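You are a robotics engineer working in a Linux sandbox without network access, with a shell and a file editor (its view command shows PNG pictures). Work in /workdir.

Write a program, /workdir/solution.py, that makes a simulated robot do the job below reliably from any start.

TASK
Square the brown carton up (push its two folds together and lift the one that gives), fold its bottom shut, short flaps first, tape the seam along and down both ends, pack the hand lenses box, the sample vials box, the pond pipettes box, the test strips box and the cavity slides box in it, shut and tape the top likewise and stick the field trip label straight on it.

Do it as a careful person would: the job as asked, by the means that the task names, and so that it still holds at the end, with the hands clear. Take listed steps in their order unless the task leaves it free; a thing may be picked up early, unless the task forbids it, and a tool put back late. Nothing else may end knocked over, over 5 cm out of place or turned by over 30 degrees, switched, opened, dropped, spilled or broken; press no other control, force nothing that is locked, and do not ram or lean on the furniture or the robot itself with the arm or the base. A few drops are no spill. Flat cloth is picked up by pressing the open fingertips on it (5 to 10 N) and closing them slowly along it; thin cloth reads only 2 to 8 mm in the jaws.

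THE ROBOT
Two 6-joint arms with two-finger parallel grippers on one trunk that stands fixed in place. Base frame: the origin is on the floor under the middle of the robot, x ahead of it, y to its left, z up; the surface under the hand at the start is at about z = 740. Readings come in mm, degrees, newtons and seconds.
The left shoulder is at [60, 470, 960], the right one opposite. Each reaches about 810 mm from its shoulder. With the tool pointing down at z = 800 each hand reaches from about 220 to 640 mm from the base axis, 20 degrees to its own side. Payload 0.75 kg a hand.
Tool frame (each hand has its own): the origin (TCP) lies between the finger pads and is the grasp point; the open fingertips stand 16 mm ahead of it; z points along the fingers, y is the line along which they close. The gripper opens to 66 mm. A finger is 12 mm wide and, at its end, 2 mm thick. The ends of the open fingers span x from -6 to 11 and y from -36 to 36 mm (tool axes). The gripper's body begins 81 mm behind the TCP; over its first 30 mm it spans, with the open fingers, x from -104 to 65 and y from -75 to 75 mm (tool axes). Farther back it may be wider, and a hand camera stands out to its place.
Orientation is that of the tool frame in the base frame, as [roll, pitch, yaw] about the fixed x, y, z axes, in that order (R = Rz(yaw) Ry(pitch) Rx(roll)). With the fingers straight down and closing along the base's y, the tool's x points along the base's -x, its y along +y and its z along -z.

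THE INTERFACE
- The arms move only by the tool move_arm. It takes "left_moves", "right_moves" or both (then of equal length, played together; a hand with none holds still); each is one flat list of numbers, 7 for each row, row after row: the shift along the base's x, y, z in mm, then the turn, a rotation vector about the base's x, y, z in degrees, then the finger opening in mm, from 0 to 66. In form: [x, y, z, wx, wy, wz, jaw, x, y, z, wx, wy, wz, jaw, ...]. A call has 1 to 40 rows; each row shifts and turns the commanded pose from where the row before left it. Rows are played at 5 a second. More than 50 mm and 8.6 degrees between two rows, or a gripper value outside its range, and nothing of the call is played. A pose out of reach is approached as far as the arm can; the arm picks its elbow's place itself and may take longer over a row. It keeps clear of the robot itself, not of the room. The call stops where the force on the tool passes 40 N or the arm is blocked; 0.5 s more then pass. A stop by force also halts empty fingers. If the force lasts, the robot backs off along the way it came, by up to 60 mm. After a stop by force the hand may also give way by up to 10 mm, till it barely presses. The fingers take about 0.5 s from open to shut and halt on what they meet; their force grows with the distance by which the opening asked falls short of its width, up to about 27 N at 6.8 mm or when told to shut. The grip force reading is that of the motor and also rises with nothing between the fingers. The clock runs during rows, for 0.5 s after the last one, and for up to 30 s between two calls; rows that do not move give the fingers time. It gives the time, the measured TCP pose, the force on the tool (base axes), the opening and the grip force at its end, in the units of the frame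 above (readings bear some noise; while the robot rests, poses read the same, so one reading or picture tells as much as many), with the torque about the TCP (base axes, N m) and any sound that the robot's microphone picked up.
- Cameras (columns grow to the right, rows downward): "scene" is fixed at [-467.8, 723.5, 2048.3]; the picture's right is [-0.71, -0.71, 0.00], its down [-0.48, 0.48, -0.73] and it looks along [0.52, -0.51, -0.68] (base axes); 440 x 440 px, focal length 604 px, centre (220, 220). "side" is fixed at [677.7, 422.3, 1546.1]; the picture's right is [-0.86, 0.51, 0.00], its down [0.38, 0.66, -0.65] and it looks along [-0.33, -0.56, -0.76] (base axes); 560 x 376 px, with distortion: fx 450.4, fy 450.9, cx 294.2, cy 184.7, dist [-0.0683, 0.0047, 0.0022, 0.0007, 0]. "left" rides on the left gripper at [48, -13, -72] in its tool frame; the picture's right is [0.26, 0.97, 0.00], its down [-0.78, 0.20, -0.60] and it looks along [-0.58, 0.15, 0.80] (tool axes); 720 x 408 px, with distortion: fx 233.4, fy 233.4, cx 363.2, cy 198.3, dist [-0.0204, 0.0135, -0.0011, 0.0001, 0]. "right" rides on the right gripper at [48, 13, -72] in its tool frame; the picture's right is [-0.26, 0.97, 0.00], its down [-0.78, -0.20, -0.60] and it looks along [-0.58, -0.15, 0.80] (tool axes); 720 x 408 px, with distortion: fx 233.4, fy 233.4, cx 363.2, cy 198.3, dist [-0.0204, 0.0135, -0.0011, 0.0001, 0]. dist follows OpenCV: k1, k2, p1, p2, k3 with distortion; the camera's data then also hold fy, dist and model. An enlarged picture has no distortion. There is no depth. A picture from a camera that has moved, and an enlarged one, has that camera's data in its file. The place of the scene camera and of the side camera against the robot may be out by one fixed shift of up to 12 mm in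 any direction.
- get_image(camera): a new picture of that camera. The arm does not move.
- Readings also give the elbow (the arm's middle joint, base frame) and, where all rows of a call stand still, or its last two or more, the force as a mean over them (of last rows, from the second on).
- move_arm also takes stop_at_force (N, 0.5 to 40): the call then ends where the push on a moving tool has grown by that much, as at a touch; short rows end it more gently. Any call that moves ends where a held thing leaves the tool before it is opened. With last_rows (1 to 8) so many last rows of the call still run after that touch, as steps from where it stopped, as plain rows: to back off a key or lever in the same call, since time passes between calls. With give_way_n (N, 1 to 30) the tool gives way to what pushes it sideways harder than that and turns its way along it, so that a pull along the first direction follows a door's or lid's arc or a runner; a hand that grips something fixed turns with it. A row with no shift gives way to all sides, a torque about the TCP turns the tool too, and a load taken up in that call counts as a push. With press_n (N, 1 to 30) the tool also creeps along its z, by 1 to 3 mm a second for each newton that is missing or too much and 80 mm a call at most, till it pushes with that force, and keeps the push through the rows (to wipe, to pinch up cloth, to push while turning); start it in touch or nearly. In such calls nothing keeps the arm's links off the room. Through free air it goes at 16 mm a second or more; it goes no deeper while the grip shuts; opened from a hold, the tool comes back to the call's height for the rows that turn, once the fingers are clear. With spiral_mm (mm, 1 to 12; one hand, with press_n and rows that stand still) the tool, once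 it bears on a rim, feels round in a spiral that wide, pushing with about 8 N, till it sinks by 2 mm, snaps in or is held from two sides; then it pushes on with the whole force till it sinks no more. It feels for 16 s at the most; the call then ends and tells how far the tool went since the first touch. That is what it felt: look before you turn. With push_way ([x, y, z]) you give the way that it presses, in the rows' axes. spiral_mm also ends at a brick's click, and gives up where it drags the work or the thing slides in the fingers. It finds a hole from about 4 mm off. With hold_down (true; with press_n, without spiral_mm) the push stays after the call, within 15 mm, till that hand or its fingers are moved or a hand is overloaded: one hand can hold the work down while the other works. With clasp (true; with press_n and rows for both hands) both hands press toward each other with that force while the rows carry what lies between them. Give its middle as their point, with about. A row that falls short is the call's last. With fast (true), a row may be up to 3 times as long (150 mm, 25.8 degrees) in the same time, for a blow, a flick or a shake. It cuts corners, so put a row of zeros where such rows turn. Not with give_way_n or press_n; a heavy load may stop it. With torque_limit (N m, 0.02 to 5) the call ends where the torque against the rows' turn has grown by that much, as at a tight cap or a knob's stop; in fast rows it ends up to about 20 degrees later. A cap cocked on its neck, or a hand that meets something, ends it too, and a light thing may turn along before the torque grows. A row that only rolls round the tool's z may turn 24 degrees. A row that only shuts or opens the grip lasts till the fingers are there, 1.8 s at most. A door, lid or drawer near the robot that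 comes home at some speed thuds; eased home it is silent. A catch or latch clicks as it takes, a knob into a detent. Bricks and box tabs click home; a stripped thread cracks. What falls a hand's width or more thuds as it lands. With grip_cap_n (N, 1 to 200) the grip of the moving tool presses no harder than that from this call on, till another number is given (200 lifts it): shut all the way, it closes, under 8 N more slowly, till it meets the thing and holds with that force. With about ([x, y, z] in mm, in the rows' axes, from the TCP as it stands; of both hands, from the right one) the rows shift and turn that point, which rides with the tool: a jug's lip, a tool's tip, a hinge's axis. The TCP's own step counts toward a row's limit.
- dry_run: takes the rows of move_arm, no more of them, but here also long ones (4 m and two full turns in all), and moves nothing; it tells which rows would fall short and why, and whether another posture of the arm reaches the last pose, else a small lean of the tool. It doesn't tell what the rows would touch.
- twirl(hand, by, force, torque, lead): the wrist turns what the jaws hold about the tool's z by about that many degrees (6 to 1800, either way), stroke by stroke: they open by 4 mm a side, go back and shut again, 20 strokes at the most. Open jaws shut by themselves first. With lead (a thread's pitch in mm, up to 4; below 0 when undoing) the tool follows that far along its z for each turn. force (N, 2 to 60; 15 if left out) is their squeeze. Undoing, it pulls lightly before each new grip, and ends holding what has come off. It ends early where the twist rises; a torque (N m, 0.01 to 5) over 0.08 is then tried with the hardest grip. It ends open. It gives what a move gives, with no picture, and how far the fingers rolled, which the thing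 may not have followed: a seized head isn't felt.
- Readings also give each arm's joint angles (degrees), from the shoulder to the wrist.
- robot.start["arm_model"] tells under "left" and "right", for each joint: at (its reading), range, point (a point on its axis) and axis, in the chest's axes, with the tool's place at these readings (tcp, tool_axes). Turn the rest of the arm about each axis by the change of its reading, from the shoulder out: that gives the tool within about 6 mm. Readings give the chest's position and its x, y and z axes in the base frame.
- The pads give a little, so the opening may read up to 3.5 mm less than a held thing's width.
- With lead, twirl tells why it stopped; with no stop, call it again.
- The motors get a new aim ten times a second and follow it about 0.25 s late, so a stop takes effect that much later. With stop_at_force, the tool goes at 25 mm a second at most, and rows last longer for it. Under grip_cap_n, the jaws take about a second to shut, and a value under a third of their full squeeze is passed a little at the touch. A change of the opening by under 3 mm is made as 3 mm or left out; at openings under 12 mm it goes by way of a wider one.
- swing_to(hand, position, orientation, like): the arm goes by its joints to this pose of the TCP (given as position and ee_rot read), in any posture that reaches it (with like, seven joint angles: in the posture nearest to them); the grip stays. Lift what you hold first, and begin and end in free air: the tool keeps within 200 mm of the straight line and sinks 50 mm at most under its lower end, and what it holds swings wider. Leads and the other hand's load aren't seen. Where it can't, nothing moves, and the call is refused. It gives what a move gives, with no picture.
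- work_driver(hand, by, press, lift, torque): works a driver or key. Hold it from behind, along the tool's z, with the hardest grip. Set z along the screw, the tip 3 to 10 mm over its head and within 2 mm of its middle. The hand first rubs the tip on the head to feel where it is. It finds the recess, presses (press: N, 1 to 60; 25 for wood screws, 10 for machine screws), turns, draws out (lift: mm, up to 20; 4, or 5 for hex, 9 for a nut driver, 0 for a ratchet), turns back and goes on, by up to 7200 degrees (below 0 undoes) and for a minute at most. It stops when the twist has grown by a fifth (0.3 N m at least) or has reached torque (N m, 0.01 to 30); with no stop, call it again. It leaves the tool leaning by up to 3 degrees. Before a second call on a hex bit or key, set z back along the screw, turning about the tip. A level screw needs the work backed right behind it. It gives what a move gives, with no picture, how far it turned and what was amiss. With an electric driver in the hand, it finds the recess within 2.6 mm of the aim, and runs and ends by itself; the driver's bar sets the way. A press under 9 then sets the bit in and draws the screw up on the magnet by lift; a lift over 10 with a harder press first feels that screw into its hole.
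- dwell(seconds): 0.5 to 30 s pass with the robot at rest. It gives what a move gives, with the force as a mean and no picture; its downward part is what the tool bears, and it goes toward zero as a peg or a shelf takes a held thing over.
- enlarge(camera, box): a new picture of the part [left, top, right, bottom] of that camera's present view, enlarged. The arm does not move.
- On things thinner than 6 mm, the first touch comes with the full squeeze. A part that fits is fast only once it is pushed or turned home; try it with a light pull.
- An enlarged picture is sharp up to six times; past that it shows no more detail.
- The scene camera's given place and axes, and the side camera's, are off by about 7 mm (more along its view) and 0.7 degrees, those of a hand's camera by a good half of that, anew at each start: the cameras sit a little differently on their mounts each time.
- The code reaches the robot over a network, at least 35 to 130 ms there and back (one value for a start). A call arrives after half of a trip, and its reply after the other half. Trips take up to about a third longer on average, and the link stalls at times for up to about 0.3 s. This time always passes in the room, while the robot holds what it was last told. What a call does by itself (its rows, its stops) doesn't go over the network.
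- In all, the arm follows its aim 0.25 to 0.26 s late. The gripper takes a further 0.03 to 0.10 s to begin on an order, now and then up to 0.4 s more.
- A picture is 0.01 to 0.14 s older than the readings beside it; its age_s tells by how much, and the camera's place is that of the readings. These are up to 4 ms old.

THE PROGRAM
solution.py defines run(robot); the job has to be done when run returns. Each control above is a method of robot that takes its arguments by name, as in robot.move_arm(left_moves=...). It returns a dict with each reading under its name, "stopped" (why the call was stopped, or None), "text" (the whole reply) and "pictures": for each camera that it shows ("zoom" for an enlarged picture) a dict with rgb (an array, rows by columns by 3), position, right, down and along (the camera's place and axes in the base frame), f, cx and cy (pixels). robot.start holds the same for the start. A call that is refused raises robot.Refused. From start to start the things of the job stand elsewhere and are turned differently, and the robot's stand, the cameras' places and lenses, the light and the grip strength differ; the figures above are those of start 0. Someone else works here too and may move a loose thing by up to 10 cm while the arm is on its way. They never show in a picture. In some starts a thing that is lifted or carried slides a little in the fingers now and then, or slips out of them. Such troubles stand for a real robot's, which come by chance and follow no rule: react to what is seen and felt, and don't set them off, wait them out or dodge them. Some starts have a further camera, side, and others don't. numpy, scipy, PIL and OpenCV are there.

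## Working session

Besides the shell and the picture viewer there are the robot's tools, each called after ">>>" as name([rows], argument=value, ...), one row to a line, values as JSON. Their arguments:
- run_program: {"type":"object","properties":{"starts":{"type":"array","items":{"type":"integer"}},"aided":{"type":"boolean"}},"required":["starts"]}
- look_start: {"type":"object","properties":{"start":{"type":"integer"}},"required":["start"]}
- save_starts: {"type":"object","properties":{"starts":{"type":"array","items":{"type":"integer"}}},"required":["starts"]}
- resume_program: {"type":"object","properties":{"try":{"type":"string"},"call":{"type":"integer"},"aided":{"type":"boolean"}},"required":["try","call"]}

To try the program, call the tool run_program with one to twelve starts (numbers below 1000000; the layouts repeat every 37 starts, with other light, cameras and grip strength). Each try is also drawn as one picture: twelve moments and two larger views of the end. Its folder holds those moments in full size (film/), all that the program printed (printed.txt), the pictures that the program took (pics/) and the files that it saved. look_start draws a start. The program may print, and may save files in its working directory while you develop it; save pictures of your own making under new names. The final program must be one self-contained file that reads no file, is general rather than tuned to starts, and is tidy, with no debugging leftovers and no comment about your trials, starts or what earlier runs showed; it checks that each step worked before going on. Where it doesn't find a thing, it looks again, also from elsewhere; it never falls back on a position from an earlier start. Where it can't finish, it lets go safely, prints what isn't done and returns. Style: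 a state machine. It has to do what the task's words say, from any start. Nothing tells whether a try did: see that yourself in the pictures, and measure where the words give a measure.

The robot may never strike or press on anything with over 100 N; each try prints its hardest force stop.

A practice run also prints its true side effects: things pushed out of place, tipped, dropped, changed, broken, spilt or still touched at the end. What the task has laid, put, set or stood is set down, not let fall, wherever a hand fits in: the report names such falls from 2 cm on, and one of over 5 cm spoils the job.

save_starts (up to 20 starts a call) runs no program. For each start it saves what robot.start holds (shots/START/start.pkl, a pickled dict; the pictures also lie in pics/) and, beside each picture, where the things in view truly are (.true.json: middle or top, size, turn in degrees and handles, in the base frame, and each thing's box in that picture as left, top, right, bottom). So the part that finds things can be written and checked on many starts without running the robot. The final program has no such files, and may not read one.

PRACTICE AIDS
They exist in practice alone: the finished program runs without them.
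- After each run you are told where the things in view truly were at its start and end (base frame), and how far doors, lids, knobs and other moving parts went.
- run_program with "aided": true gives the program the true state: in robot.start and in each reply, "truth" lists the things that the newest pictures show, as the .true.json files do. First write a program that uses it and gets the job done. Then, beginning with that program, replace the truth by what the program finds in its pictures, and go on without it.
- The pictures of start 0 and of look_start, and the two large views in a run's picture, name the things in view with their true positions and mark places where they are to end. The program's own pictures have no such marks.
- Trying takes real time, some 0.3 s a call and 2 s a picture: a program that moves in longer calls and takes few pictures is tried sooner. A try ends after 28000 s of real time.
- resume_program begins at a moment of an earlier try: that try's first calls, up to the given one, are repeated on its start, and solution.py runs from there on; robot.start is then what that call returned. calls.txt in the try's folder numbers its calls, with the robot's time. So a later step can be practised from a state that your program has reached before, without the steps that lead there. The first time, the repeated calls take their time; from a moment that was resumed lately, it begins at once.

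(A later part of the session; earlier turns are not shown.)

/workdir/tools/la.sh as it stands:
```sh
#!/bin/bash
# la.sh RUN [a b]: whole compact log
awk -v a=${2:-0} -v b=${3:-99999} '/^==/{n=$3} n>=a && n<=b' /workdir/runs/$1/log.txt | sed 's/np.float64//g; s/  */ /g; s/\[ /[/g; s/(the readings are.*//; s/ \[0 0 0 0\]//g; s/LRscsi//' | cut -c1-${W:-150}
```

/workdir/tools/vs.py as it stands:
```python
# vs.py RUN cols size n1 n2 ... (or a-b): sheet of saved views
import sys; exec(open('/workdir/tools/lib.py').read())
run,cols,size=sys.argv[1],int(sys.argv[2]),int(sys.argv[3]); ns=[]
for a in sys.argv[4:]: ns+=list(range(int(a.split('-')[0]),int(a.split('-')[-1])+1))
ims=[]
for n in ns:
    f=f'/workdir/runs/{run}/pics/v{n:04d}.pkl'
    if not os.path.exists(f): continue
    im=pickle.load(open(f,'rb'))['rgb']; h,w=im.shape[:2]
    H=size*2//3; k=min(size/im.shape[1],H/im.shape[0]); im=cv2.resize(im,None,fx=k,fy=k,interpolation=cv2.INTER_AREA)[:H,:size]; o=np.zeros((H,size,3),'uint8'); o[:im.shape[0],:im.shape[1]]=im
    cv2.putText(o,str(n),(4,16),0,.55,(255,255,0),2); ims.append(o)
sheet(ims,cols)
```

>>> run_program(starts=[57,58,60,62,63,66], aided=true)

```text
start 57: the program ran to its end; ended at 1176 s after 849 calls; force stops 0; side effects: none; picture: runs/139_start57/film.png
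truly, at the start (base frame, mm): brown carton middle [331.0, -160.0, 743.0], turned -66.0 degrees; hand lenses box middle [274.0, 91.0, 756.0], turned 119.0 degrees; brown carton inside top [295.0, -176.0, 815.0], turned -66.0 degrees; sample vials box middle [497.0, 127.0, 757.0], turned 102.0 degrees; pond pipettes box middle [317.0, 188.0, 754.0], turned -4.0 degrees; test strips box middle [247.0, 304.0, 753.0], turned 0.0 degrees; cavity slides box middle [407.0, 80.0, 751.0], turned -101.0 degrees; field trip label middle [603.0, -97.0, 815.0], turned -59.0 degrees; brown carton left wall middle [317.0, -128.0, 750.0], turned to 2.0 degrees (shut 90.0, open 0.0); brown carton left bottom flap middle [246.0, -159.0, 750.0], turned to 0.0 degrees (shut 90.0, open 0.0); brown carton front bottom flap middle [257.0, -193.0, 743.0], turned to 0.0 degrees (shut 90.0, open 0.0); brown carton left top flap middle [388.0, -97.0, 750.0], turned to 0.0 degrees (shut 90.0, open 0.0); brown carton front top flap middle [406.0, -127.0, 743.0], turned to 0.0 degrees (shut 90.0, open 0.0); brown carton back wall middle [388.0, -288.0, 752.0], turned to 178.0 degrees (shut 90.0, open 0.0); brown carton back bottom flap middle [314.0, -321.0, 752.0], turned to 0.0 degrees (shut 90.0, open 0.0); brown carton back top flap middle [462.0, -255.0, 752.0], turned to 0.0 degrees (shut 90.0, open 0.0)
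truly, at the end (base frame, mm): brown carton middle [429.0, -150.0, 789.0], turned -93.0 degrees; brown carton inside top [358.0, -145.0, 749.0], turned -93.0 degrees; sample vials box middle [363.0, -186.0, 765.0], turned 176.0 degrees; pond pipettes box middle [365.0, -152.0, 795.0], turned 178.0 degrees; test strips box middle [352.0, -109.0, 794.0], turned 178.0 degrees; cavity slides box middle [347.0, -201.0, 794.0], turned 177.0 degrees; field trip label middle [389.0, -149.0, 837.0], turned -3.0 degrees; red tape gun middle [350.0, -553.0, 769.0], turned 10.0 degrees; brown carton right top flap middle [352.0, -219.0, 831.0], turned to 90.0 degrees (shut 90.0, open 0.0); brown carton right wall middle [351.0, -255.0, 789.0], turned to 87.4 degrees (shut 90.0, open 0.0); brown carton back top flap middle [321.0, -149.0, 834.0], turned to 90.2 degrees (shut 90.0, open 0.0); carton leaflet middle [663.0, -450.0, 873.0], turned -83.0 degrees; brown carton front top flap middle [394.0, -147.0, 834.0], turned to 90.3 degrees (shut 90.0, open 0.0); brown carton right bottom flap middle [352.0, -219.0, 747.0], turned to 89.7 degrees (shut 90.0, open 0.0)
truly, parts that move: brown carton left wall turns from 90 (shut) to 0 (open) degrees: 2 at the start, 2 to 135 on the way, 87.4 at the end; brown carton left bottom flap turns from 90 (shut) to 0 (open) degrees: 0 at the start, 0 to 103.3 on the way, 89.7 at the end; brown carton front bottom flap turns from 90 (shut) to 0 (open) degrees: 0 at the start, -7.2 to 90.3 on the way, 90 at the end; brown carton left top flap turns from 90 (shut) to 0 (open) degrees: 0 at the start, -58.9 to 108.8 on the way, 90 at the end; brown carton front top flap turns from 90 (shut) to 0 (open) degrees: 0 at the start, -95.3 to 90.3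 on the way, 90.3 at the end; brown carton back wall turns from 90 (shut) to 0 (open) degrees: 178 at the start, 45 to 178 on the way, 92.6 at the end; brown carton back bottom flap turns from 90 (shut) to 0 (open) degrees: 0 at the start, -6.7 to 90.4 on the way, 90 at the end; brown carton back top flap turns from 90 (shut) to 0 (open) degrees: 0 at the start, -60.6 to 90.3 on the way, 90.2 at the end
The job is done.

start 58: the program ran to its end; ended at 1259 s after 916 calls; force stops 0; side effects: none; picture: runs/139_start58/film.png
truly, at the start (base frame, mm): brown carton middle [363.0, -167.0, 743.0], turned -118.0 degrees; hand lenses box middle [294.0, 125.0, 756.0], turned 173.0 degrees; brown carton inside top [328.0, -148.0, 815.0], turned -118.0 degrees; sample vials box middle [587.0, 192.0, 757.0], turned 113.0 degrees; pond pipettes box middle [318.0, 249.0, 754.0], turned -74.0 degrees; test strips box middle [502.0, 106.0, 753.0], turned -4.0 degrees; cavity slides box middle [415.0, 109.0, 751.0], turned -78.0 degrees; field trip label middle [611.0, -61.0, 815.0], turned -94.0 degrees; brown carton left bottom flap middle [311.0, -100.0, 750.0], turned to 0.0 degrees (shut 90.0, open 0.0); brown carton front bottom flap middle [291.0, -129.0, 743.0], turned to 0.0 degrees (shut 90.0, open 0.0); brown carton left wall middle [379.0, -136.0, 750.0], turned to 2.0 degrees (shut 90.0, open 0.0); brown carton back bottom flap middle [226.0, -253.0, 752.0], turned to 0.0 degrees (shut 90.0, open 0.0); brown carton back wall middle [298.0, -291.0, 752.0], turned to 178.0 degrees (shut 90.0, open 0.0); brown carton left top flap middle [448.0, -172.0, 750.0], turned to 0.0 degrees (shut 90.0, open 0.0); brown carton front top flap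 middle [435.0, -205.0, 743.0], turned to 0.0 degrees (shut 90.0, open 0.0); brown carton right wall middle [281.0, -322.0, 746.0], turned to 2.0 degrees (shut 90.0, open 0.0)
truly, at the end (base frame, mm): brown carton middle [437.0, -149.0, 789.0], turned -94.0 degrees; hand lenses box middle [366.0, -107.0, 765.0], turned 176.0 degrees; brown carton inside top [365.0, -144.0, 749.0], turned -94.0 degrees; sample vials box middle [360.0, -178.0, 765.0], turned -2.0 degrees; pond pipettes box middle [357.0, -147.0, 796.0], turned 176.0 degrees; test strips box middle [350.0, -94.0, 794.0], turned 176.0 degrees; cavity slides box middle [342.0, -200.0, 794.0], turned 176.0 degrees; field trip label middle [396.0, -150.0, 836.0], turned -5.0 degrees; red tape gun middle [430.0, -524.0, 769.0], turned 15.0 degrees; brown carton right top flap middle [359.0, -219.0, 831.0], turned to 89.9 degrees (shut 90.0, open 0.0); brown carton right wall middle [358.0, -254.0, 789.0], turned to 87.2 degrees (shut 90.0, open 0.0); brown carton back top flap middle [329.0, -149.0, 834.0], turned to 90.2 degrees (shut 90.0, open 0.0); brown carton front top flap middle [401.0, -147.0, 834.0], turned to 90.3 degrees (shut 90.0, open 0.0)
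truly, parts that move: brown carton left bottom flap turns from 90 (shut) to 0 (open) degrees: 0 at the start, -0.1 to 103.6 on the way, 89.7 at the end; brown carton front bottom flap turns from 90 (shut) to 0 (open) degrees: 0 at the start, -1.4 to 90.4 on the way, 90 at the end; brown carton left wall turns from 90 (shut) to 0 (open) degrees: 2 at the start, 2 to 135 on the way, 87.2 at the end; brown carton back bottom flap turns from 90 (shut) to 0 (open) degrees: 0 at the start, -6.2 to 90 on the way, 90 at the end; brown carton back wall turns from 90 (shut) to 0 (open) degrees: 178 at the start, 45 to 178 on the way, 92.8 at the end; brown carton left top flap turns from 90 (shut) to 0 (open) degrees: 0 at the start, -55.9 to 108.8 on the way, 89.9 at the end; brown carton front top flap turns from 90 (shut) to 0 (open) degrees: 0 at the start, -94.3 to 90.3 on the way, 90.3 at the end; brown carton right wall turns from 90 (shut) to 0 (open) degrees: 2 at the start, 2 to 135 on the way, 87.2 at the end
pack_boxes: the fingers have landed on the pond pipettes box
pack_boxes: the pond pipettes box is not where it was
The job is done.

start 60: the program ran to its end; ended at 730 s after 549 calls; force stops 0; side effects: none; picture: runs/139_start60/film.png
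truly, at the start (base frame, mm): brown carton middle [355.0, -166.0, 743.0], turned -62.0 degrees; hand lenses box middle [252.0, 51.0, 756.0], turned 36.0 degrees; brown carton inside top [320.0, -184.0, 815.0], turned -62.0 degrees; sample vials box middle [533.0, 204.0, 757.0], turned -11.0 degrees; pond pipettes box middle [386.0, 285.0, 754.0], turned -41.0 degrees; test strips box middle [253.0, 236.0, 753.0], turned 8.0 degrees; cavity slides box middle [357.0, 166.0, 751.0], turned 56.0 degrees; field trip label middle [591.0, 15.0, 815.0], turned -88.0 degrees; brown carton left wall middle [339.0, -134.0, 750.0], turned to 2.0 degrees (shut 90.0, open 0.0); brown carton left bottom flap middle [270.0, -170.0, 750.0], turned to 0.0 degrees (shut 90.0, open 0.0); brown carton left top flap middle [407.0, -99.0, 750.0], turned to 0.0 degrees (shut 90.0, open 0.0); brown carton front bottom flap middle [283.0, -203.0, 743.0], turned to 0.0 degrees (shut 90.0, open 0.0); brown carton front top flap middle [427.0, -128.0, 743.0], turned to 0.0 degrees (shut 90.0, open 0.0); brown carton back wall middle [420.0, -290.0, 752.0], turned to 178.0 degrees (shut 90.0, open 0.0); brown carton back bottom flap middle [348.0, -327.0, 752.0], turned to 0.0 degrees (shut 90.0, open 0.0); brown carton back top flap middle [492.0, -252.0, 752.0], turned to 0.0 degrees (shut 90.0, open 0.0)
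truly, at the end (base frame, mm): brown carton middle [444.0, -140.0, 789.0], turned -91.0 degrees; hand lenses box middle [279.0, 69.0, 756.0], turned -95.0 degrees; brown carton inside top [373.0, -139.0, 749.0], turned -91.0 degrees; sample vials box middle [533.0, 204.0, 757.0], turned -11.0 degrees; pond pipettes box middle [386.0, 285.0, 754.0], turned -41.0 degrees; test strips box middle [253.0, 236.0, 753.0], turned 8.0 degrees; cavity slides box middle [519.0, 307.0, 751.0], turned 160.0 degrees; field trip label middle [591.0, 15.0, 815.0], turned -88.0 degrees; brown carton right top flap middle [372.0, -272.0, 858.0], turned to -39.7 degrees (shut 90.0, open 0.0); red tape gun middle [427.0, -522.0, 769.0], turned 17.0 degrees; brown carton right wall middle [371.0, -249.0, 789.0], turned to 87.3 degrees (shut 90.0, open 0.0); brown carton back top flap middle [279.0, -144.0, 863.0], turned to -37.4 degrees (shut 90.0, open 0.0); brown carton right bottom flap middle [370.0, -214.0, 747.0], turned to 89.9 degrees (shut 90.0, open 0.0); brown carton front top flap middle [472.0, -141.0, 857.0], turned to -51.1 degrees (shut 90.0, open 0.0)
truly, parts that move: brown carton left wall turns from 90 (shut) to 0 (open) degrees: 2 at the start, 2 to 135 on the way, 87.3 at the end; brown carton left bottom flap turns from 90 (shut) to 0 (open) degrees: 0 at the start, 0 to 107.4 on the way, 89.8 at the end; brown carton left top flap turns from 90 (shut) to 0 (open) degrees: 0 at the start, -58.9 to 0 on the way, -28.3 at the end; brown carton front bottom flap turns from 90 (shut) to 0 (open) degrees: 0 at the start, -4.7 to 90.4 on the way, 90.2 at the end; brown carton front top flap turns from 90 (shut) to 0 (open) degrees: 0 at the start, -100.2 to 2.9 on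 the way, -51.1 at the end; brown carton back wall turns from 90 (shut) to 0 (open) degrees: 178 at the start, 45 to 178 on the way, 92.7 at the end; brown carton back bottom flap turns from 90 (shut) to 0 (open) degrees: 0 at the start, -9.9 to 90.3 on the way, 90.2 at the end; brown carton back top flap turns from 90 (shut) to 0 (open) degrees: 0 at the start, -75.4 to 5.3 on the way, -37.4 at the end
pack_boxes: the hand lenses box is not where it was
pack_boxes: the hand lenses box is not where it was
pack_boxes: the hand lenses box is not where it was
pack_boxes: the hand lenses box is not where it was
pack_boxes: the hand lenses box is not where it was
pack_boxes: the hand lenses box is not where it was
Not done: pack the hand lenses box, pack the sample vials box, pack the pond pipettes box, pack the test strips box, pack the cavity slides box, fold the top shut, tape the top, stick the label on straight, put the tape gun back

start 62: the program ran to its end; ended at 1135 s after 860 calls; force stops 0; side effects: none; picture: runs/139_start62/film.png
truly, at the start (base frame, mm): brown carton middle [462.0, -268.0, 743.0], turned -106.0 degrees; hand lenses box middle [351.0, -2.0, 756.0], turned 72.0 degrees; brown carton inside top [424.0, -258.0, 815.0], turned -106.0 degrees; sample vials box middle [351.0, 176.0, 757.0], turned 8.0 degrees; pond pipettes box middle [631.0, 123.0, 754.0], turned -35.0 degrees; test strips box middle [464.0, 130.0, 753.0], turned -8.0 degrees; cavity slides box middle [461.0, 50.0, 751.0], turned 169.0 degrees; field trip label middle [685.0, -141.0, 815.0], turned -119.0 degrees; brown carton back wall middle [424.0, -403.0, 752.0], turned to 178.0 degrees (shut 90.0, open 0.0); brown carton back bottom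 flap middle [346.0, -381.0, 752.0], turned to 0.0 degrees (shut 90.0, open 0.0); brown carton right wall middle [415.0, -437.0, 746.0], turned to 2.0 degrees (shut 90.0, open 0.0); brown carton front bottom flap middle [383.0, -247.0, 743.0], turned to 0.0 degrees (shut 90.0, open 0.0); brown carton left wall middle [471.0, -235.0, 750.0], turned to 2.0 degrees (shut 90.0, open 0.0); brown carton back top flap middle [503.0, -425.0, 752.0], turned to 0.0 degrees (shut 90.0, open 0.0); brown carton right bottom flap middle [340.0, -416.0, 746.0], turned to -0.0 degrees (shut 90.0, open 0.0); brown carton left bottom flap middle [397.0, -214.0, 750.0], turned to 0.0 degrees (shut 90.0, open 0.0)
truly, at the end (base frame, mm): brown carton middle [434.0, -152.0, 789.0], turned -90.0 degrees; hand lenses box middle [355.0, -121.0, 765.0], turned 12.0 degrees; brown carton inside top [362.0, -153.0, 749.0], turned -90.0 degrees; sample vials box middle [352.0, -188.0, 765.0], turned 11.0 degrees; pond pipettes box middle [351.0, -159.0, 794.0], turned 10.0 degrees; test strips box middle [346.0, 54.0, 760.0], turned -118.0 degrees; cavity slides box middle [387.0, 309.0, 751.0], turned 154.0 degrees; field trip label middle [685.0, -141.0, 815.0], turned -119.0 degrees; brown carton right top flap middle [364.0, -287.0, 856.0], turned to -43.8 degrees (shut 90.0, open 0.0); brown carton right wall middle [363.0, -263.0, 789.0], turned to 87.2 degrees (shut 90.0, open 0.0); brown carton back top flap middle [269.0, -160.0, 863.0], turned to -35.7 degrees (shut 90.0, open 0.0); brown carton right bottom flap middle [361.0, -227.0, 747.0], turned to 89.8 degrees (shut 90.0, open 0.0); red tape gun middle [562.0, -616.0, 769.0], turned 9.0 degrees; brown carton front top flap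 middle [462.0, -152.0, 857.0], turned to -51.0 degrees (shut 90.0, open 0.0); brown carton back wall middle [290.0, -160.0, 789.0], turned to 92.8 degrees (shut 90.0, open 0.0)
truly, parts that move: brown carton back wall turns from 90 (shut) to 0 (open) degrees: 178 at the start, 45 to 178 on the way, 92.8 at the end; brown carton back bottom flap turns from 90 (shut) to 0 (open) degrees: 0 at the start, -6.8 to 90.3 on the way, 90.1 at the end; brown carton right wall turns from 90 (shut) to 0 (open) degrees: 2 at the start, 2 to 135 on the way, 87.2 at the end; brown carton front bottom flap turns from 90 (shut) to 0 (open) degrees: 0 at the start, -3.9 to 90.3 on the way, 90.1 at the end; brown carton left wall turns from 90 (shut) to 0 (open) degrees: 2 at the start, 2 to 135 on the way, 87.2 at the end; brown carton back top flap turns from 90 (shut) to 0 (open) degrees: 0 at the start, -73.1 to 6.1 on the way, -35.7 at the end; brown carton right bottom flap turns from 90 (shut) to 0 (open) degrees: -0 at the start, -0 to 105.9 on the way, 89.8 at the end; brown carton left bottom flap turns from 90 (shut) to 0 (open) degrees: 0 at the start, -2.8 to 104.1 on the way, 89.8 at the end
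pack_boxes: the right hand cannot take the sample vials box
pack_boxes: the test strips box is not in the jaws
pack_boxes: the test strips box is not to be seen
pack_boxes: the test strips box is not to be seen
pack_boxes: the test strips box is not to be seen
pack_boxes: the test strips box is not in the jaws
pack_boxes: the test strips box is not to be seen
Not done: pack the test strips box, pack the cavity slides box, fold the top shut, tape the top, stick the label on straight, put the tape gun back

start 63: the program ran to its end; ended at 1158 s after 812 calls; force stops 0; side effects: none; picture: runs/139_start63/film.png
truly, at the start (base frame, mm): brown carton middle [383.0, -90.0, 743.0], turned -94.0 degrees; hand lenses box middle [419.0, 115.0, 756.0], turned -27.0 degrees; brown carton inside top [344.0, -88.0, 815.0], turned -94.0 degrees; sample vials box middle [284.0, 110.0, 757.0], turned 142.0 degrees; pond pipettes box middle [609.0, 207.0, 754.0], turned 116.0 degrees; test strips box middle [268.0, 257.0, 753.0], turned -134.0 degrees; cavity slides box middle [398.0, 295.0, 751.0], turned 132.0 degrees; field trip label middle [593.0, -46.0, 815.0], turned -93.0 degrees; brown carton left bottom flap middle [309.0, -50.0, 750.0], turned to 0.0 degrees (shut 90.0, open 0.0); brown carton front bottom flap middle [302.0, -85.0, 743.0], turned to 0.0 degrees (shut 90.0, open 0.0); brown carton left wall middle [386.0, -55.0, 750.0], turned to 2.0 degrees (shut 90.0, open 0.0); brown carton back bottom flap middle [292.0, -224.0, 752.0], turned to 0.0 degrees (shut 90.0, open 0.0); brown carton back wall middle [374.0, -230.0, 752.0], turned to 178.0 degrees (shut 90.0, open 0.0); brown carton left top flap middle [463.0, -61.0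, 750.0], turned to 0.0 degrees (shut 90.0, open 0.0); brown carton front top flap middle [464.0, -96.0, 743.0], turned to 0.0 degrees (shut 90.0, open 0.0); brown carton back top flap middle [455.0, -236.0, 752.0], turned to 0.0 degrees (shut 90.0, open 0.0)
truly, at the end (base frame, mm): brown carton middle [435.0, -160.0, 789.0], turned -97.0 degrees; hand lenses box middle [371.0, -123.0, 764.0], turned 173.0 degrees; brown carton inside top [364.0, -151.0, 749.0], turned -97.0 degrees; sample vials box middle [361.0, -191.0, 765.0], turned 173.0 degrees; pond pipettes box middle [364.0, -156.0, 795.0], turned 173.0 degrees; test strips box middle [357.0, -110.0, 795.0], turned 172.0 degrees; cavity slides box middle [342.0, -207.0, 794.0], turned 171.0 degrees; field trip label middle [394.0, -159.0, 836.0], turned -7.0 degrees; red tape gun middle [389.0, -510.0, 769.0], turned 28.0 degrees; brown carton right top flap middle [354.0, -225.0, 831.0], turned to 89.9 degrees (shut 90.0, open 0.0); brown carton right wall middle [351.0, -260.0, 789.0], turned to 87.2 degrees (shut 90.0, open 0.0); brown carton back top flap middle [328.0, -153.0, 834.0], turned to 90.2 degrees (shut 90.0, open 0.0); brown carton front top flap middle [400.0, -155.0, 834.0], turned to 90.3 degrees (shut 90.0, open 0.0); brown carton back wall middle [292.0, -149.0, 789.0], turned to 92.8 degrees (shut 90.0, open 0.0)
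truly, parts that move: brown carton left bottom flap turns from 90 (shut) to 0 (open) degrees: 0 at the start, -1.9 to 104 on the way, 89.7 at the end; brown carton front bottom flap turns from 90 (shut) to 0 (open) degrees: 0 at the start, -7.6 to 90.3 on the way, 90 at the end; brown carton left wall turns from 90 (shut) to 0 (open) degrees: 2 at the start, 2 to 135 on the way, 87.2 at the end; brown carton back bottom flap turns from 90 (shut) to 0 (open) degrees: 0 at the start, -8 to 90.3 on the way, 90 at the end; brown carton back wall turns from 90 (shut) to 0 (open) degrees: 178 at the start, 45 to 178 on the way, 92.8 at the end; brown carton left top flap turns from 90 (shut) to 0 (open) degrees: 0 at the start, -58.8 to 109 on the way, 89.9 at the end; brown carton front top flap turns from 90 (shut) to 0 (open) degrees: 0 at the start, -97.7 to 90.3 on the way, 90.3 at the end; brown carton back top flap turns from 90 (shut) to 0 (open) degrees: 0 at the start, -64.9 to 90.3 on the way, 90.2 at the end
The job is done.

start 66: the program ran to its end; ended at 1245 s after 868 calls; force stops 0; side effects: none; picture: runs/139_start66/film.png
truly, at the start (base frame, mm): brown carton middle [332.0, -196.0, 743.0], turned -52.0 degrees; hand lenses box middle [455.0, 38.0, 756.0], turned 78.0 degrees; brown carton inside top [300.0, -220.0, 815.0], turned -52.0 degrees; sample vials box middle [361.0, 205.0, 757.0], turned -68.0 degrees; pond pipettes box middle [376.0, 27.0, 754.0], turned 94.0 degrees; test strips box middle [531.0, 145.0, 753.0], turned 57.0 degrees; cavity slides box middle [238.0, 67.0, 751.0], turned 136.0 degrees; field trip label middle [630.0, -75.0, 815.0], turned -76.0 degrees; brown carton left wall middle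 [310.0, -168.0, 750.0], turned to 2.0 degrees (shut 90.0, open 0.0); brown carton left bottom flap middle [249.0, -216.0, 750.0], turned to 0.0 degrees (shut 90.0, open 0.0); brown carton front bottom flap middle [267.0, -246.0, 743.0], turned to 0.0 degrees (shut 90.0, open 0.0); brown carton left top flap middle [371.0, -121.0, 750.0], turned to 0.0 degrees (shut 90.0, open 0.0); brown carton front top flap middle [396.0, -146.0, 743.0], turned to 0.0 degrees (shut 90.0, open 0.0); brown carton back wall middle [418.0, -306.0, 752.0], turned to 178.0 degrees (shut 90.0, open 0.0); brown carton back bottom flap middle [353.0, -356.0, 752.0], turned to 0.0 degrees (shut 90.0, open 0.0); brown carton back top flap middle [482.0, -256.0, 752.0], turned to 0.0 degrees (shut 90.0, open 0.0)
truly, at the end (base frame, mm): brown carton middle [445.0, -157.0, 789.0], turned -94.0 degrees; hand lenses box middle [374.0, -117.0, 764.0], turned 177.0 degrees; brown carton inside top [373.0, -153.0, 749.0], turned -94.0 degrees; sample vials box middle [370.0, -186.0, 765.0], turned 178.0 degrees; pond pipettes box middle [366.0, -153.0, 795.0], turned 178.0 degrees; test strips box middle [361.0, -103.0, 794.0], turned 176.0 degrees; cavity slides box middle [353.0, -202.0, 794.0], turned 177.0 degrees; field trip label middle [405.0, -154.0, 837.0], turned -4.0 degrees; brown carton right top flap middle [367.0, -227.0, 831.0], turned to 90.0 degrees (shut 90.0, open 0.0); brown carton back top flap middle [337.0, -156.0, 834.0], turned to 90.2 degrees (shut 90.0, open 0.0); brown carton right wall middle [366.0, -262.0, 789.0], turned to 87.6 degrees (shut 90.0, open 0.0); brown carton front top flap middle [409.0, -155.0, 834.0], turned to 90.3 degrees (shut 90.0, open 0.0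); brown carton back wall middle [301.0, -154.0, 789.0], turned to 92.4 degrees (shut 90.0, open 0.0); brown carton left top flap middle [379.0, -85.0, 831.0], turned to 90.0 degrees (shut 90.0, open 0.0); brown carton back bottom flap middle [337.0, -156.0, 743.0], turned to 90.0 degrees (shut 90.0, open 0.0); brown carton front bottom flap middle [409.0, -155.0, 743.0], turned to 90.0 degrees (shut 90.0, open 0.0)
truly, parts that move: brown carton left wall turns from 90 (shut) to 0 (open) degrees: 2 at the start, 2 to 135 on the way, 87.6 at the end; brown carton left bottom flap turns from 90 (shut) to 0 (open) degrees: 0 at the start, -0.7 to 108.8 on the way, 89.7 at the end; brown carton front bottom flap turns from 90 (shut) to 0 (open) degrees: 0 at the start, -4.8 to 90.4 on the way, 90 at the end; brown carton left top flap turns from 90 (shut) to 0 (open) degrees: 0 at the start, -62.6 to 108.6 on the way, 90 at the end; brown carton front top flap turns from 90 (shut) to 0 (open) degrees: 0 at the start, -102.5 to 90.3 on the way, 90.3 at the end; brown carton back wall turns from 90 (shut) to 0 (open) degrees: 178 at the start, 45 to 178 on the way, 92.4 at the end; brown carton back bottom flap turns from 90 (shut) to 0 (open) degrees: 0 at the start, -11.1 to 90 on the way, 90 at the end; brown carton back top flap turns from 90 (shut) to 0 (open) degrees: 0 at the start, -79 to 90.3 on the way, 90.2 at the end
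The job is done.
```

```bash
cd /workdir; grep == runs/139_start60/log.txt | tr '\n' ' ' | sed 's/== //g; s/ t[0-9][0-9]*//g'; echo; tools/la.sh 139_start60 | awk '/== pack_boxes/{p=1} p' | cut -c1-190 | head -30; grep -n "def pick_box" src/job.py; grep -n "^    def \|^    # " src/job.py | sed -n 14,60p | tr '\n' ' ' | tr -s ' '
```

```text
survey 0 clear_site 38 drag_carton 78 open_carton 91 stand_bottom_up 115 brace_carton 133 fold_short_flaps 148 fold_near_flap 173 fold_far_flap 186 check_flaps 200 fetch_gun 204 tape_left_wall 231 tape_seam 261 tape_right_wall 269 put_gun_back 290 check_tape 299 turn_upright 309 splay_flaps 330 pack_boxes 356 take_stock 382 splay_flaps 410 pack_boxes 410 take_stock 415 splay_flaps 442 pack_boxes 442 take_stock 447 splay_flaps 475 pack_boxes 475 take_stock 480 splay_flaps 507 pack_boxes 507 take_stock 512 splay_flaps 540 pack_boxes 540 give_up 545 
== pack_boxes 356 t0
 hand lenses #361 Lscsi 166 0.99 d0.9 [392.8 389.8 756. 167. ] | err [0.1 0.6 0. 0.9] 
 pick hand lenses [-1. 0. -2.6]
 held #368 L 57 0.95 d1.2 [-1. -1.6 8.6 0. 0. 0. ] | true [-2.2 -1.2 5.2] 2
 put hand lenses [0.4 0.2 2.8]
 hand lenses #376 Lscsi 95 0.87 d0.9 [282.3 70.1 756. 85. ] | err [12. -0.9 0. -0.1] 
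 hand lenses #381 Rscsi 75 0.96 d0.9 [270.2 70.9 756. -95. ] | err [-0.1 -0.1 0. -0.1] 
!! TROUBLE pack_boxes 381 the hand lenses box is not where it was
 PEEK 382 Bb=90 Bt=-37 Bw=93 Fb=90 Ft=-51 Lb=90 Lt=-28 Lw=87
== take_stock 382 t0
 C #389 Lscsi 224 0.78 d1.5 up [367.2 -138.6 -89.8 87.5] [-40 -50 -31 -40] | err [3. 1.5 0.9 0.2] [-37 -51 -31 -40] 
 C #395  453 0.80 d0.7 up [366.7 -141.1 -89.8 88.4] [-39 -48 -29 -40] | err [2.5 -0.7 0.9 1.1] [-37 -51 -28 -40] 
 hand lenses #399 scsi 51 0.82 d2.1 [283.1 70.9 756. 84.9] | err [12.8 -0. 0. -0.2] 
 sample vials #402 Lscsi 95 0.93 d0.9 [525.2 205. 757. -9.4] | err [1.1 -1.4 0. 1.5] 
 pond pipette #405 Lscsi 138 0.94 d0.8 [376.4 286.1 754. -40.4] | err [-0.5 -1.1 0. 0.4] 
 test strips #407 scsi 60 0.94 d2.3 [243.7 238.6 753. 8.5] | err [-0.3 0.7 0. 0.4] 
 cavity slide #410 Lscsi 138 0.95 d0.9 [511. 310.2 751. 160.5] | err [1.2 0.8 0. 0.4] 
== splay_flaps 410 t0
== pack_boxes 410 t0
 hand lenses #414 Rscsi 75 0.96 d1.0 [270.4 71.2 756. -94.9] | err [0.1 0.2 0. -0. ] 
!! TROUBLE pack_boxes 414 the hand lenses box is not where it was
 PEEK 415 Bb=90 Bt=-37 Bw=93 Fb=90 Ft=-51 Lb=90 Lt=-28 Lw=87
== take_stock 415 t0
 C #421 Lscsi 230 0.78 d1.5 up [367.1 -138.6 -89.8 87.6] [-40 -50 -31 -40] | err [2.9 1.6 1. 0.3] [-37 -51 -31 -40] 
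 C #427  460 0.80 d0.7 up [366.7 -140.8 -89.8 88.2] [-39 -49 -28 -40] | err [2.5 -0.4 0.9 0.9] [-37 -51 -28 -40] 
 hand lenses #431 scsi 52 0.84 d2.1 [283.2 71.1 756. 85.1] | err [12.9 0.1 0. -0. ] 
 sample vials #434 Lscsi 95 0.93 d0.9 [525.2 205.1 757. -9.4] | err [1.2 -1.3 0. 1.5] 
 pond pipette #437 Lscsi 138 0.94 d0.8 [376.4 286.3 754. -40.4] | err [-0.5 -0.8 0. 0.5] 
 test strips #439 scsi 55 0.87 d2.3 [243.7 238.6 753. 8.6] | err [-0.2 0.7 0. 0.5] 
 cavity slide #442 Lscsi 137 0.95 d0.9 [511. 310.2 751. 160.5] | err [1.1 0.8 0. 0.4] 
168: def survey(self): 191: def site(self, stance): 202: def clear_site(self): 211: def drag_carton(self): 238: def open_carton(self): 287: def carry_carton(self, end, grip, dips, turn): 320: def stand_bottom_up(self): 325: def brace_carton(self): 344: def turn_upright(self): 350: def splay_flaps(self): 373: # The boxes 375: def work_zone(self, beyond=80): 381: def make_room(self, beyond=80): 389: def has_room(self, hand, name, tool, room): 395: def plan_carry(self, hand, name, T, places, packing=False): 404: def holds_box(self, hand, name): 407: def check_held(self, hand): 412: def take_box(self, hand, name, grab, held): 437: def set_box(self, hand, place, over=60.0): 461: def return_box(self, hand): 476: def remoteness(self, name): 479: def nearest_first(self): 482: def free_places(self, name, hand="left"): 492: def pull_box(self, name): 509: def shift_box(self, name, places, near_will_do=False): 529: def clear(self, zone, but=None): 535: def pack_boxes(self): 566: # Shutting the upper end 568: def fold_short_flaps(self): 603: def pinch_long_flap(self, hand, angle): 615: def fold_near_flap(self): 641: def fold_far_flap(self): 658: def hold_flaps(self): 666: def check_flaps(self): 678: # The tape 681: def hold(self): 685: def watch_gun(self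, unsure=False): 694: def take_handle(self, poses, force, width=22.0): 703: def aim_at_gun(self, way): 709: def slide_gun(self, shift): 721: def lift_gun(self, rearward): 742: def fetch_gun(self): 750: def gun_at(self, u, z, rake, push=0.0, way=0.0): 755: def roll(self, *stops, step=8, braced=False): 771: def lay_tape(self, *stops, **how): 782: def hover(self, *stops, **how): 788: def tape_left_wall(self): 
```

```bash
cd /workdir; sed -n 373,565p src/job.py; sed -n 1,66p src/shapes.py | grep -n "def box_looks" -A32
```

```text
    # The boxes

    def work_zone(self, beyond=80):
        """Where the carton, and the hands that clasp it, come low over the table."""
        x = self.site("bottom up")["x"]
        return [block(HERE, (x - 90, -385, TABLE - 20), (x + beyond, 135, TABLE + 80)),
                block(HERE, (x - 45, -465, TABLE - 20), (x + 50, 165, TABLE + 80))]

    def make_room(self, beyond=80):
        """Takes the boxes and the gun out of the work zone."""
        zone = self.work_zone(beyond)
        self.clear(zone)
        aside = next(y for y in itertools.count(0, 5) if clearance(apply(self.gun, GUN_SKIN) - y * Y, zone) > -5)
        if aside:
            self.slide_gun(-(aside + 15) * Y)

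    def has_room(self, hand, name, tool, room):
        """Whether the open hand gets down to this pose, between the things round a box."""
        others, fingers = self.things(name)[1:], hand_skin(OPEN)
        return (best_posture(hand, [shifted(tool, 60 * Z), tool])[1] > 3 and apply(tool, fingers)[:, 2].min() > TABLE + 2
                and all(clearance(apply(shifted(tool, z * Z), fingers), others) > room for z in (0, 20, 40, 60)))

    def plan_carry(self, hand, name, T, places, packing=False):
        """A grip that serves on the box at T and at one of the places, or None."""
        for grab, held in box_grips(BOXES[name], packing):
            if self.has_room(hand, name, T @ grab, 3):
                for place in places:
                    if (place @ held)[0, 0] < 0 if packing else self.has_room(hand, name, place @ held, 6):
                        return grab, held, place
        return None

    def holds_box(self, hand, name):
        return abs(self.rig.arms[hand].width - BOXES[name][1] + 1) < 5

    def check_held(self, hand):
        name = self.carried[hand][0]
        if not self.holds_box(hand, name):
            raise Trouble(f"the {name} box has left the jaws")

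    def take_box(self, hand, name, grab, held):
        rig, size, before = self.rig, BOXES[name], self.boxes[name]
        self.begin(hand, [shifted(before @ grab, 60 * Z), before @ grab], OPEN)
        self.busy.add(hand)
        self.find_box(name)
        distance, turn = gap(before, self.boxes[name])
        if distance > 14 or turn > 10:
            raise Trouble(f"the {name} box is not where it was")
        pick = self.boxes[name] @ grab
        rig.move(**{hand: shifted(pick, 22 * Z)}, step=20)
        rig.settle(hand, tries=1, within=2.0)
        peek_box(self, hand, name, pick)  # dev
        rig.move(**{hand: pick}, step=10, hold=1)
        rig.settle(hand, tries=1, within=4.0)
        log("   pick", name, rig.arms[hand].pose[:3, 3] - pick[:3, 3])  # dev
        peek_box(self, hand, name, pick)  # dev
        if rig.arms[hand].pose[2, 3] > pick[2, 3] + 9:
            raise Trouble(f"the fingers have landed on the {name} box")
        rig.grip(hand, SHUT, rows=6, grip_cap_n=BOX_GRIP_N)
        if not self.holds_box(hand, name):
            raise Trouble(f"the {name} box is not in the jaws")
        self.carried[hand], self.load[hand] = (name, held), apply(inverse(held), skin(-size / 2, size / 2))
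        rig.move(**{hand: [shifted(pick, 12 * Z), shifted(pick, 60 * Z)]}, step=15, hold=1)
        self.check_held(hand)

    def set_box(self, hand, place, over=60.0):
        """Sets the carried box down at a place, coming from so high over it."""
        rig, (name, held) = self.rig, self.carried[hand]
        self.begin(hand, [shifted(place @ held, over * Z), place @ held], without=[name])
        self.check_held(hand)
        seen = self.eyes.box_in_hand(hand, name, held)
        if seen is not None and gap(seen, held)[0] > 4:
            held = seen
            self.carried[hand] = name, held
        put = place @ held
        rig.move(**{hand: [shifted(put, over * Z), shifted(put, 40 * Z)]}, step=20, hold=1)
        rig.settle(hand, tries=1, within=1.5)
        rig.move(**{hand: put}, step=8, hold=1)
        if rig.arms[hand].pose[2, 3] > put[2, 3] + 3:
            rig.settle(hand, tries=1)
        log("   put", name, rig.arms[hand].pose[:3, 3] - put[:3, 3])  # dev
        if rig.arms[hand].pose[2, 3] > put[2, 3] + 9:
            raise Trouble(f"something is in the way of the {name} box")
        rig.grip(hand, min(BOXES[name][1] + 8, OPEN), grip_cap_n=FULL_GRIP_N)
        self.boxes[name] = place
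        del self.carried[hand], self.load[hand]
        rig.move(**{hand: [shifted(put, 25 * Z), shifted(put, over * Z)]}, step=20)
        self.busy.discard(hand)

    def return_box(self, hand):
        """Puts the carried box down, if it is still in the jaws: where it was taken, or else at a free place."""
        arm, (name, held) = self.rig.arms[hand], self.carried[hand]
        free = (T for T in self.free_places(name, hand) if self.has_room(hand, name, T @ held, 6))
        for place in itertools.chain([self.boxes[name]], itertools.islice(free, 0, 9, 3)):
            with contextlib.suppress(Trouble):
                self.rig.move(**{hand: shifted(arm.goal, Z * np.clip(TABLE + 170 - arm.goal[2, 3], 10, 130))}, step=15)
            with contextlib.suppress(Trouble):
                self.set_box(hand, place)
            if hand not in self.carried or not self.holds_box(hand, name):
                self.carried.pop(hand, None)
                self.load.pop(hand, None)
                return
        raise Trouble(f"the {name} box cannot be set down")

    def remoteness(self, name):
        return np.linalg.norm(self.boxes[name][:2, 3] - SHOULDER["left"][:2])

    def nearest_first(self):
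        return sorted(self.boxes, key=self.remoteness)

    def free_places(self, name, hand="left"):
        """Places for a box on the left, within reach of this hand and clear of the other things."""
        size, others, zone = BOXES[name], self.things(name)[1:], self.work_zone()
        rows = range(190, 431, 40) if hand == "left" else range(110, 0, -30)
        spots = [vec(x, y, TABLE + size[2] / 2) for y in rows for x in np.arange(self.edge + 65, 521, 40)]
        places = [pose(rot(Z, bearing("left", at) + turn), at) for turn in (0, 60, 120) for at in spots]
        top = skin(-size / 2 + size[2] * Z, size / 2)
        return [T @ pose(rot(Z, turn)) for T in places for turn in (0, 180)
                if clearance(apply(T, top), others) > 35 and (hand == "right" or clearance(apply(T, top), zone) > 6)]

    def pull_box(self, name):
        """Draws a box that no grip reaches toward the left arm, with the fingertips on its top."""
        T, size, others = self.boxes[name], BOXES[name], self.things(name)[1:]
        sides = apply(T, skin(-size / 2, size / 2, 15.0))
        for way, shift in box_pulls(T, size):
            lane = np.vstack([sides + share * shift for share in np.linspace(0.15, 1, 6)])
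            if (clearance(lane, others) > 6 and lane[:, 0].min() > self.edge + 10 and best_posture("left", way)[1] > 0
                    and min(clearance(apply(P, hand_skin(SHUT)), others) for P in way) > 2):
                self.park("right")
                self.begin("left", way, SHUT)
                self.rig.move(left=way[1:3], step=6, hold=1)
                self.rig.move(left=way[3:], step=8)
                self.boxes[name] = shifted(T, 0.8 * shift)
                self.find_box(name)
                return True
        return False

    def shift_box(self, name, places, near_will_do=False):
        """Carries a box to one of the places, if need be by way of another one or after drawing it nearer."""
        ways = [(hand, places) for hand in HANDS] + [(hand, self.free_places(name, hand)) for hand in HANDS]
        for _ in range(4):
            plans = ((way, self.plan_carry(way[0], name, self.boxes[name], way[1])) for way in ways)
            (hand, goals), plan = next((found for found in plans if found[1]), (ways[0], None))
            if plan:
                grab, held, place = plan
                self.park(OTHER[hand])
                self.take_box(hand, name, grab, held)
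                self.set_box(hand, place)
                self.find_box(name)
                if goals is places:
                    return
            elif near_will_do and self.remoteness(name) <= FARTHEST_BOX:
                return
            elif not self.pull_box(name):
                break
        raise Trouble(f"no hand gets at the {name} box")

    def clear(self, zone, but=None):
        """Moves the boxes that lie in a zone to free places."""
        for name in self.nearest_first():
            if name != but and clearance(apply(self.boxes[name], skin(-BOXES[name] / 2, BOXES[name] / 2)), zone) < 0:
                self.shift_box(name, self.free_places(name))

    def pack_boxes(self):
        """Packs one box; the left hand first brings it to where the right one can take it upright."""
        name = next((name for name in BOXES if name in self.boxes), None)
        if name is None:
            self.park(*HANDS)
            return "fold_short_flaps"

        def plan(T):
            places = [packed(self.carton.rim, name) @ pose(rot(Z, turn)) for turn in (0, 180)]
            return self.plan_carry("right", name, T, places, packing=True)

        if not plan(self.boxes[name]):
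            relay = vec(max(self.edge + 42, 270), 70, TABLE + BOXES[name][2] / 2)
            self.clear([block(pose(None, relay), (-58, -70, -30), (58, 70, 30))], but=name)
            spots = [pose(rot(Z, yaw), relay + (x, y, 0)) for x, y in ((0, 0), (0, -8), (0, 10), (-10, 0)) for yaw in (85, 110, 60)]
            self.shift_box(name, [T @ pose(rot(Z, turn)) for T in spots if plan(T) for turn in (0, 180)])
        if not plan(self.boxes[name]):
            raise Trouble(f"the right hand cannot take the {name} box")
        grab, held, place = plan(self.boxes[name])
        self.park("left")
        self.take_box("right", name, grab, held)
        place = inverse(self.carton.rim) @ place
        self.set_box("right", self.confirm_carton() @ place, 125.0)
        self.measure_carton()
        if not self.eyes.box_shows(name, self.boxes[name]):
            raise Trouble(f"the {name} box does not show in the carton")
        self.packed[name] = self.boxes.pop(name)
        self.done.add(f"pack the {name} box")
        peek(self)  # dev
        return "pack_boxes"

15:def box_looks(name):
16-    """The coloured part of a box and its white stripe."""
17-    half = BOXES[name] / 2
18-    return [block(HERE, -half * (1, 0.56, 1), half)], [block(HERE, -half, half * (1, -0.56, 1))]
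19-
20-
21-def panel_blocks(carton):
22-    return [block(*panel) for panel in carton.panels().values()]
23-
24-
25-GUN_HANDLE = [block(HERE, (-152, -30, -11), (-21, -6, 11)), block(HERE, (-152, -26, -15), (-21, -10, 15))]
26-GUN_PLATE = [block(HERE, (-37, -40, -30), (130, 29, -24)), block(HERE, (-37, -30, -25), (-19, -6, -13))]
27-GUN_HUB, GUN_ROLL = disc((38, 9, 25.5), 37, 1), disc((38, 9, 0), 54, 48)
28-LABEL_WHITE = [block(HERE, -LABEL_HALF, LABEL_HALF - 13 * Y)]
29-FEEDER_TOP = [block(HERE, (-60, -15, -1), (-36, 92, 1)), block(HERE, (36, -15, -1), (60, 92, 1)),
30-              block(HERE, (-60, 54, -1), (60, 92, 1))]
31-MAT_TOP = [block(HERE, (-150, -200, -0.5), (150, 200, 0.5))]
32-GUN_RESTS = (0, 0, 29), (180, 4, 26), (-90, 19.5, 50), (-90, -25, 79), (90, 6.5, 47)
33-GUN_LEVEL, LABEL_LEVEL = TABLE + 29.0, TABLE + 75.5
34-
35-
36-def fit_level(views, looks, T, spread=(20, 20, 15, 1.0), reach=14.0, hiding=()):
37-    """Fits a thing that lies level near T. Its looks list a paint, blocks and hiding blocks for each part."""
38-    def shape(numbers):
39-        at = level(*numbers)
40-        return [(name, moved(own, at), moved(others, at) + list(hiding)) for name, own, others in looks]
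41-
42-    fit = Fit(views, shape, (*T[:2, 3], yaw_of(T), T[2, 3]), spread, reach, 5.0)
43-    fit.pose = level(*fit.numbers[:3], T[2, 3])
44-    return fit
45-
46-
47-def stripe_shows(views, name, T, hiding):
```

```bash
cd /workdir; tools/la.sh 139_start62 | awk '/== pack_boxes/{p=1} p' | grep -v "^ C #\|^ hand lenses #\|^ cavity slide #" | cut -c1-175 | awk 'NR<=62'
```

```text
== pack_boxes 402 t0
 pick hand lenses [-0.3 2.1 -1.5]
 held #413 L 78 1.00 d1.4 [0. 0.8 4.8 0. 0. 0. ] | true [-1.1 1.1 4.8] 1
 put hand lenses [0.3 0.2 0.1]
 pick hand lenses [1.2 1.1 -0.6]
 held #437 R 29 0.45 d2.9 NONE | true [-4.7 -3.3 7.2] 1
 put hand lenses [-0.1 -0.1 -1.5]
 shows hand lenses 0.0 0.72 0.8 0.82
 PEEK 447 Bb=90 Bt=-36 Bw=93 Fb=90 Ft=-51 Lb=90 Lt=-29 Lw=87 hand[-36. -6.1 -69. ]t7
== pack_boxes 447 t0
 sample vials #452 Lscsi 122 0.83 d0.9 [346.4 231.1 757. 140.1] | err [-0. -1.4 0. 0.4] 
 pick sample vials [-0.6 1.3 -1.6]
 held #458 L 69 0.88 d1.9 [-2.8 0.6 1.5 0. 0. 0. ] | true [-2.1 1.2 2.6] 1
 put sample vials [0.1 -0.1 -1.7]
 sample vials #465 Lscsi 83 0.91 d0.9 [314.7 71.7 757. -119.6] | err [-0.5 -0.4 0. 0.7] 
!! TROUBLE pack_boxes 465 the right hand cannot take the sample vials box
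 PEEK 466 Bb=90 Bt=-36 Bw=93 Fb=90 Ft=-51 Lb=90 Lt=-29 Lw=87 hand[-36. -6.1 -69. ]t7
== take_stock 466 t0
 sample vials #484 Lscsi 80 0.78 d0.9 [313.5 70.8 757. -119.6] | err [-1.8 -1.3 0. 0.7] 
 pond pipette #487 Lscsi 110 0.96 d0.8 [342.4 426.9 754. 51.8] | err [-0.6 -2.5 0. 0.2] 
 test strips #490 Lscsi 90 0.70 d0.9 [464.4 190.7 753. 145.4] | err [-0.4 -0.2 0. -0.3] 
== splay_flaps 493 t0
== pack_boxes 506 t0
 sample vials #512  108 0.89 d0.8 [313.3 72.2 757. -120.4] | err [-2. 0.2 0. -0.1] 
 pick sample vials [-1. 0.3 0.9]
 held #523 R 36 0.56 d2.5 NONE | true [-5.5 -3. 4.3] 1
 put sample vials [-0.9 -0.1 -3. ]
 shows sample vials 0.0 0.92 0.85 0.9
 PEEK 533 Bb=90 Bt=-36 Bw=93 Ft=-51 Lt=-30 Rb=90 Rt=-41 Rw=87 hand[-35.1 -5.8 -69. ]t7 samp[31.9 -9.3 -69. ]t6
== pack_boxes 533 t0
 pond pipette #538 Lscsi 92 0.99 d0.8 [343.4 428.2 754. 51.5] | err [0.4 -1.2 0. -0.2] 
 pick pond pipettes [-2.4 1.1 -1.6]
 held #544 L 60 0.95 d1.4 [0.7 0.4 3.2 0. 0. 0. ] | true [-1.2 1.1 2.8] 1
 put pond pipettes [-0.2 -0.4 -1.4]
 pond pipette #552 Lscsi 78 0.96 d0.8 [323.5 61.1 754. -94.6] | err [0.1 -1.1 0. 0.7] 
 pond pipette #558  110 0.89 d0.9 [322.7 62.7 754. -94.8] | err [-0.7 0.6 0. 0.5] 
 pick pond pipettes [-1.4 -0.8 -2. ]
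 held #568 R 37 0.46 d1.9 NONE | true [-2.3 -1.8 5.2] 1
 put pond pipettes [-0.5 -1.8 -2.2]
 shows pond pipettes 0.83 0.69 0.7 0.74
 PEEK 577 Bb=90 Bt=-36 Bw=93 Ft=-51 Lt=-30 Lw=87 Rt=-41 Rw=87 hand[-35.2 -5.9 -69. ]t7 samp[31.8 -9.5 -69. ]t6 pond[2.8 -10.2 -40. ]t6
== pack_boxes 577 t0
 test strips #582 Lscsi 98 0.94 d0.8 [465.9 190.4 753. 144.9] | err [1.1 -0.5 0. -0.8] 
 pick test strips [-0.9 0.7 -2. ]
 held #589 L 66 0.97 d2.2 [0.3 0.5 3.6 0. 0. 0. ] | true [-1. 1.3 4.8] 1
 put test strips [0.1 0.5 -0.9]
 test strips #597 Lscsi 71 1.00 d0.8 [323.6 61.9 753. -94.7] | err [-0.8 -1.2 0. -0.3] 
 test strips #603  73 0.85 d1.1 [323.2 63.5 753. -94.3] | err [-1.2 0.4 0. 0. ] 
 pick test strips [4.5 0.5 4.2]
!! TROUBLE pack_boxes 608 the test strips box is not in the jaws
 PEEK 609 Bb=90 Bt=-36 Bw=93 Fb=90 Ft=-51 Lb=90 Lt=-29 Lw=87 hand[-35.2 -3.9 -69. ]t7 samp[30.8 -8.5 -69. ]t6 pond[1.8 -9.2 -40. ]t6
== take_stock 609 t0
 test strips #629 Lscsi 71 0.64 d1.2 [349.3 55.6 753. 62.1] | err [6.9 -5.8 -7. -1.5] tilt 90
== splay_flaps 632 t0
== pack_boxes 645 t0
 test strips #650 Lscsi 0 0.00 d20.0 NONE | true [342.4 61.4 760. ] -116.32 90
 lookout test strips box right
 test strips #655 scsi 0 0.00 d20.0 NONE | true [342.4 61.4 760. ] -116.32 90
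 lookout test strips box right
 test strips #660 scsi 12 0.04 d8.5 NONE | true [342.4 61.4 760. ] -116.32 90
 lookout test strips box right
 test strips #665 scsi 45 0.11 d1.8 NONE | true [342.4 61.4 760. ] -116.32 90
```

```bash
cd /workdir; awk '/== pack_boxes 577/{p=1} /== take_stock 609/{p=0} p' runs/139_start62/log.txt | tr -s ' ' | cut -c1-230 | tail -14; grep -n "BOXES =" -A2 src/*.py; grep -n "def peek_box" -A12 src/dev.py | cut -c1-260; sed -n 47,58p src/shapes.py; python3 tools/vs.py 139_start62 4 400 599-616 >/dev/null
```

```text
== pack_boxes 577 t0
 test strips #582 Lscsi 98 0.94 d0.8 [465.9 190.4 753. 144.9] | err [ 1.1 -0.5 0. -0.8] 
 pick test strips [-0.9 0.7 -2. ]
 held #589 L 66 0.97 d2.2 [0.3 0.5 3.6 0. 0. 0. ] | true [-1. 1.3 4.8] 1
 put test strips [ 0.1 0.5 -0.9]
 test strips #597 Lscsi 71 1.00 d0.8 [323.6 61.9 753. -94.7] | err [-0.8 -1.2 0. -0.3] 
 test strips #603 LRscsi 73 0.85 d1.1 [323.2 63.5 753. -94.3] | err [-1.2 0.4 0. 0. ] 
 pick test strips [4.5 0.5 4.2]
!! TROUBLE pack_boxes 608 the test strips box is not in the jaws
 PEEK 609 Bb=90 Bt=-36 Bw=93 Fb=90 Ft=-51 Lb=90 Lt=-29 Lw=87 hand[-35.2 -3.9 -69. ]t7 samp[ 30.8 -8.5 -69. ]t6 pond[ 1.8 -9.2 -40. ]t6
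src/model.py:5:BOXES = {"hand lenses": vec(86, 52, 32), "sample vials": vec(80, 54, 34), "pond pipettes": vec(104, 38, 28),
src/model.py-6-         "test strips": vec(78, 40, 26), "cavity slides": vec(82, 32, 22)}
src/model.py-7-PACKING = {"hand lenses": (-41, 0, 6), "sample vials": (30, 0, 6), "pond pipettes": (-1, -4, 39),
107:def peek_box(job,hand,name,pick):
108-    if DEV.get('box'):
109-        a=job.rig.arms[hand]; job.eyes.look(hand); side(job,pick[:3,3],120); t=job.eyes.T().get(name+' box',{})
110-        log('   BOX',job.rig.n,'w',a.width,'e',a.pose[:3,3]-pick[:3,3],'F',a.force,'q',a.joints,*(['in tool',apply(inverse(a.pose),t['centre']),t['yaw'],t['tilt']] if t else []))
111-def peek_label(job,hand):
112-    if DEV.get('label',1):
113-        a=job.rig.arms[hand]; side(job,apply(a.pose,(0,0,40)),230); t=job.eyes.T().get('field trip label',{})
114-        log('   LABEL',job.rig.n,'w',a.width,'tip',apply(a.pose,FINGERTIP),'e',a.pose[:3,3]-a.goal[:3,3],*([t['centre'],'yaw %.0f'%t['yaw'],'tilt',t['tilt'],t['foot_top_z']] if t else []),*job.rig.sounds); job.rig.sounds.clear()
115-class Stop(BaseException): pass
116-def failed(job,state,trouble):
117-    log('!! TROUBLE',state,job.rig.n,trouble); peek(job,560,True)
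118-    if DEV.get('halt') is not None and sum(job.tries.values())>=DEV['halt']: raise Stop
119-def mark(job,state):
def stripe_shows(views, name, T, hiding):
    """How well the pictures bear out the white stripe on the top of a box at T, and the coloured sides under it."""
    half, along = BOXES[name] / 2, np.linspace(-0.9, 0.9, 9)
    stripe = [(x, -0.78, 1) for x in along]
    sides = [(x, y, 0.7) for x in along for y in (-1, 1)] + [(x, -0.8, z) for x in (-1, 1) for z in (0, 0.3, 0.6)]
    hiding, score = [block(T, 0.5 - half, half - 0.5), *hiding], 0.0
    for colour, points, counts in ((name, stripe, -1), ("stripe", stripe, 1), (name, sides, 1)):
        share, weight = cover(views, colour, apply(T, half * points), hiding)
        score += np.sum(weight * (counts * (share - 0.5) - 0.5))
    return score
```

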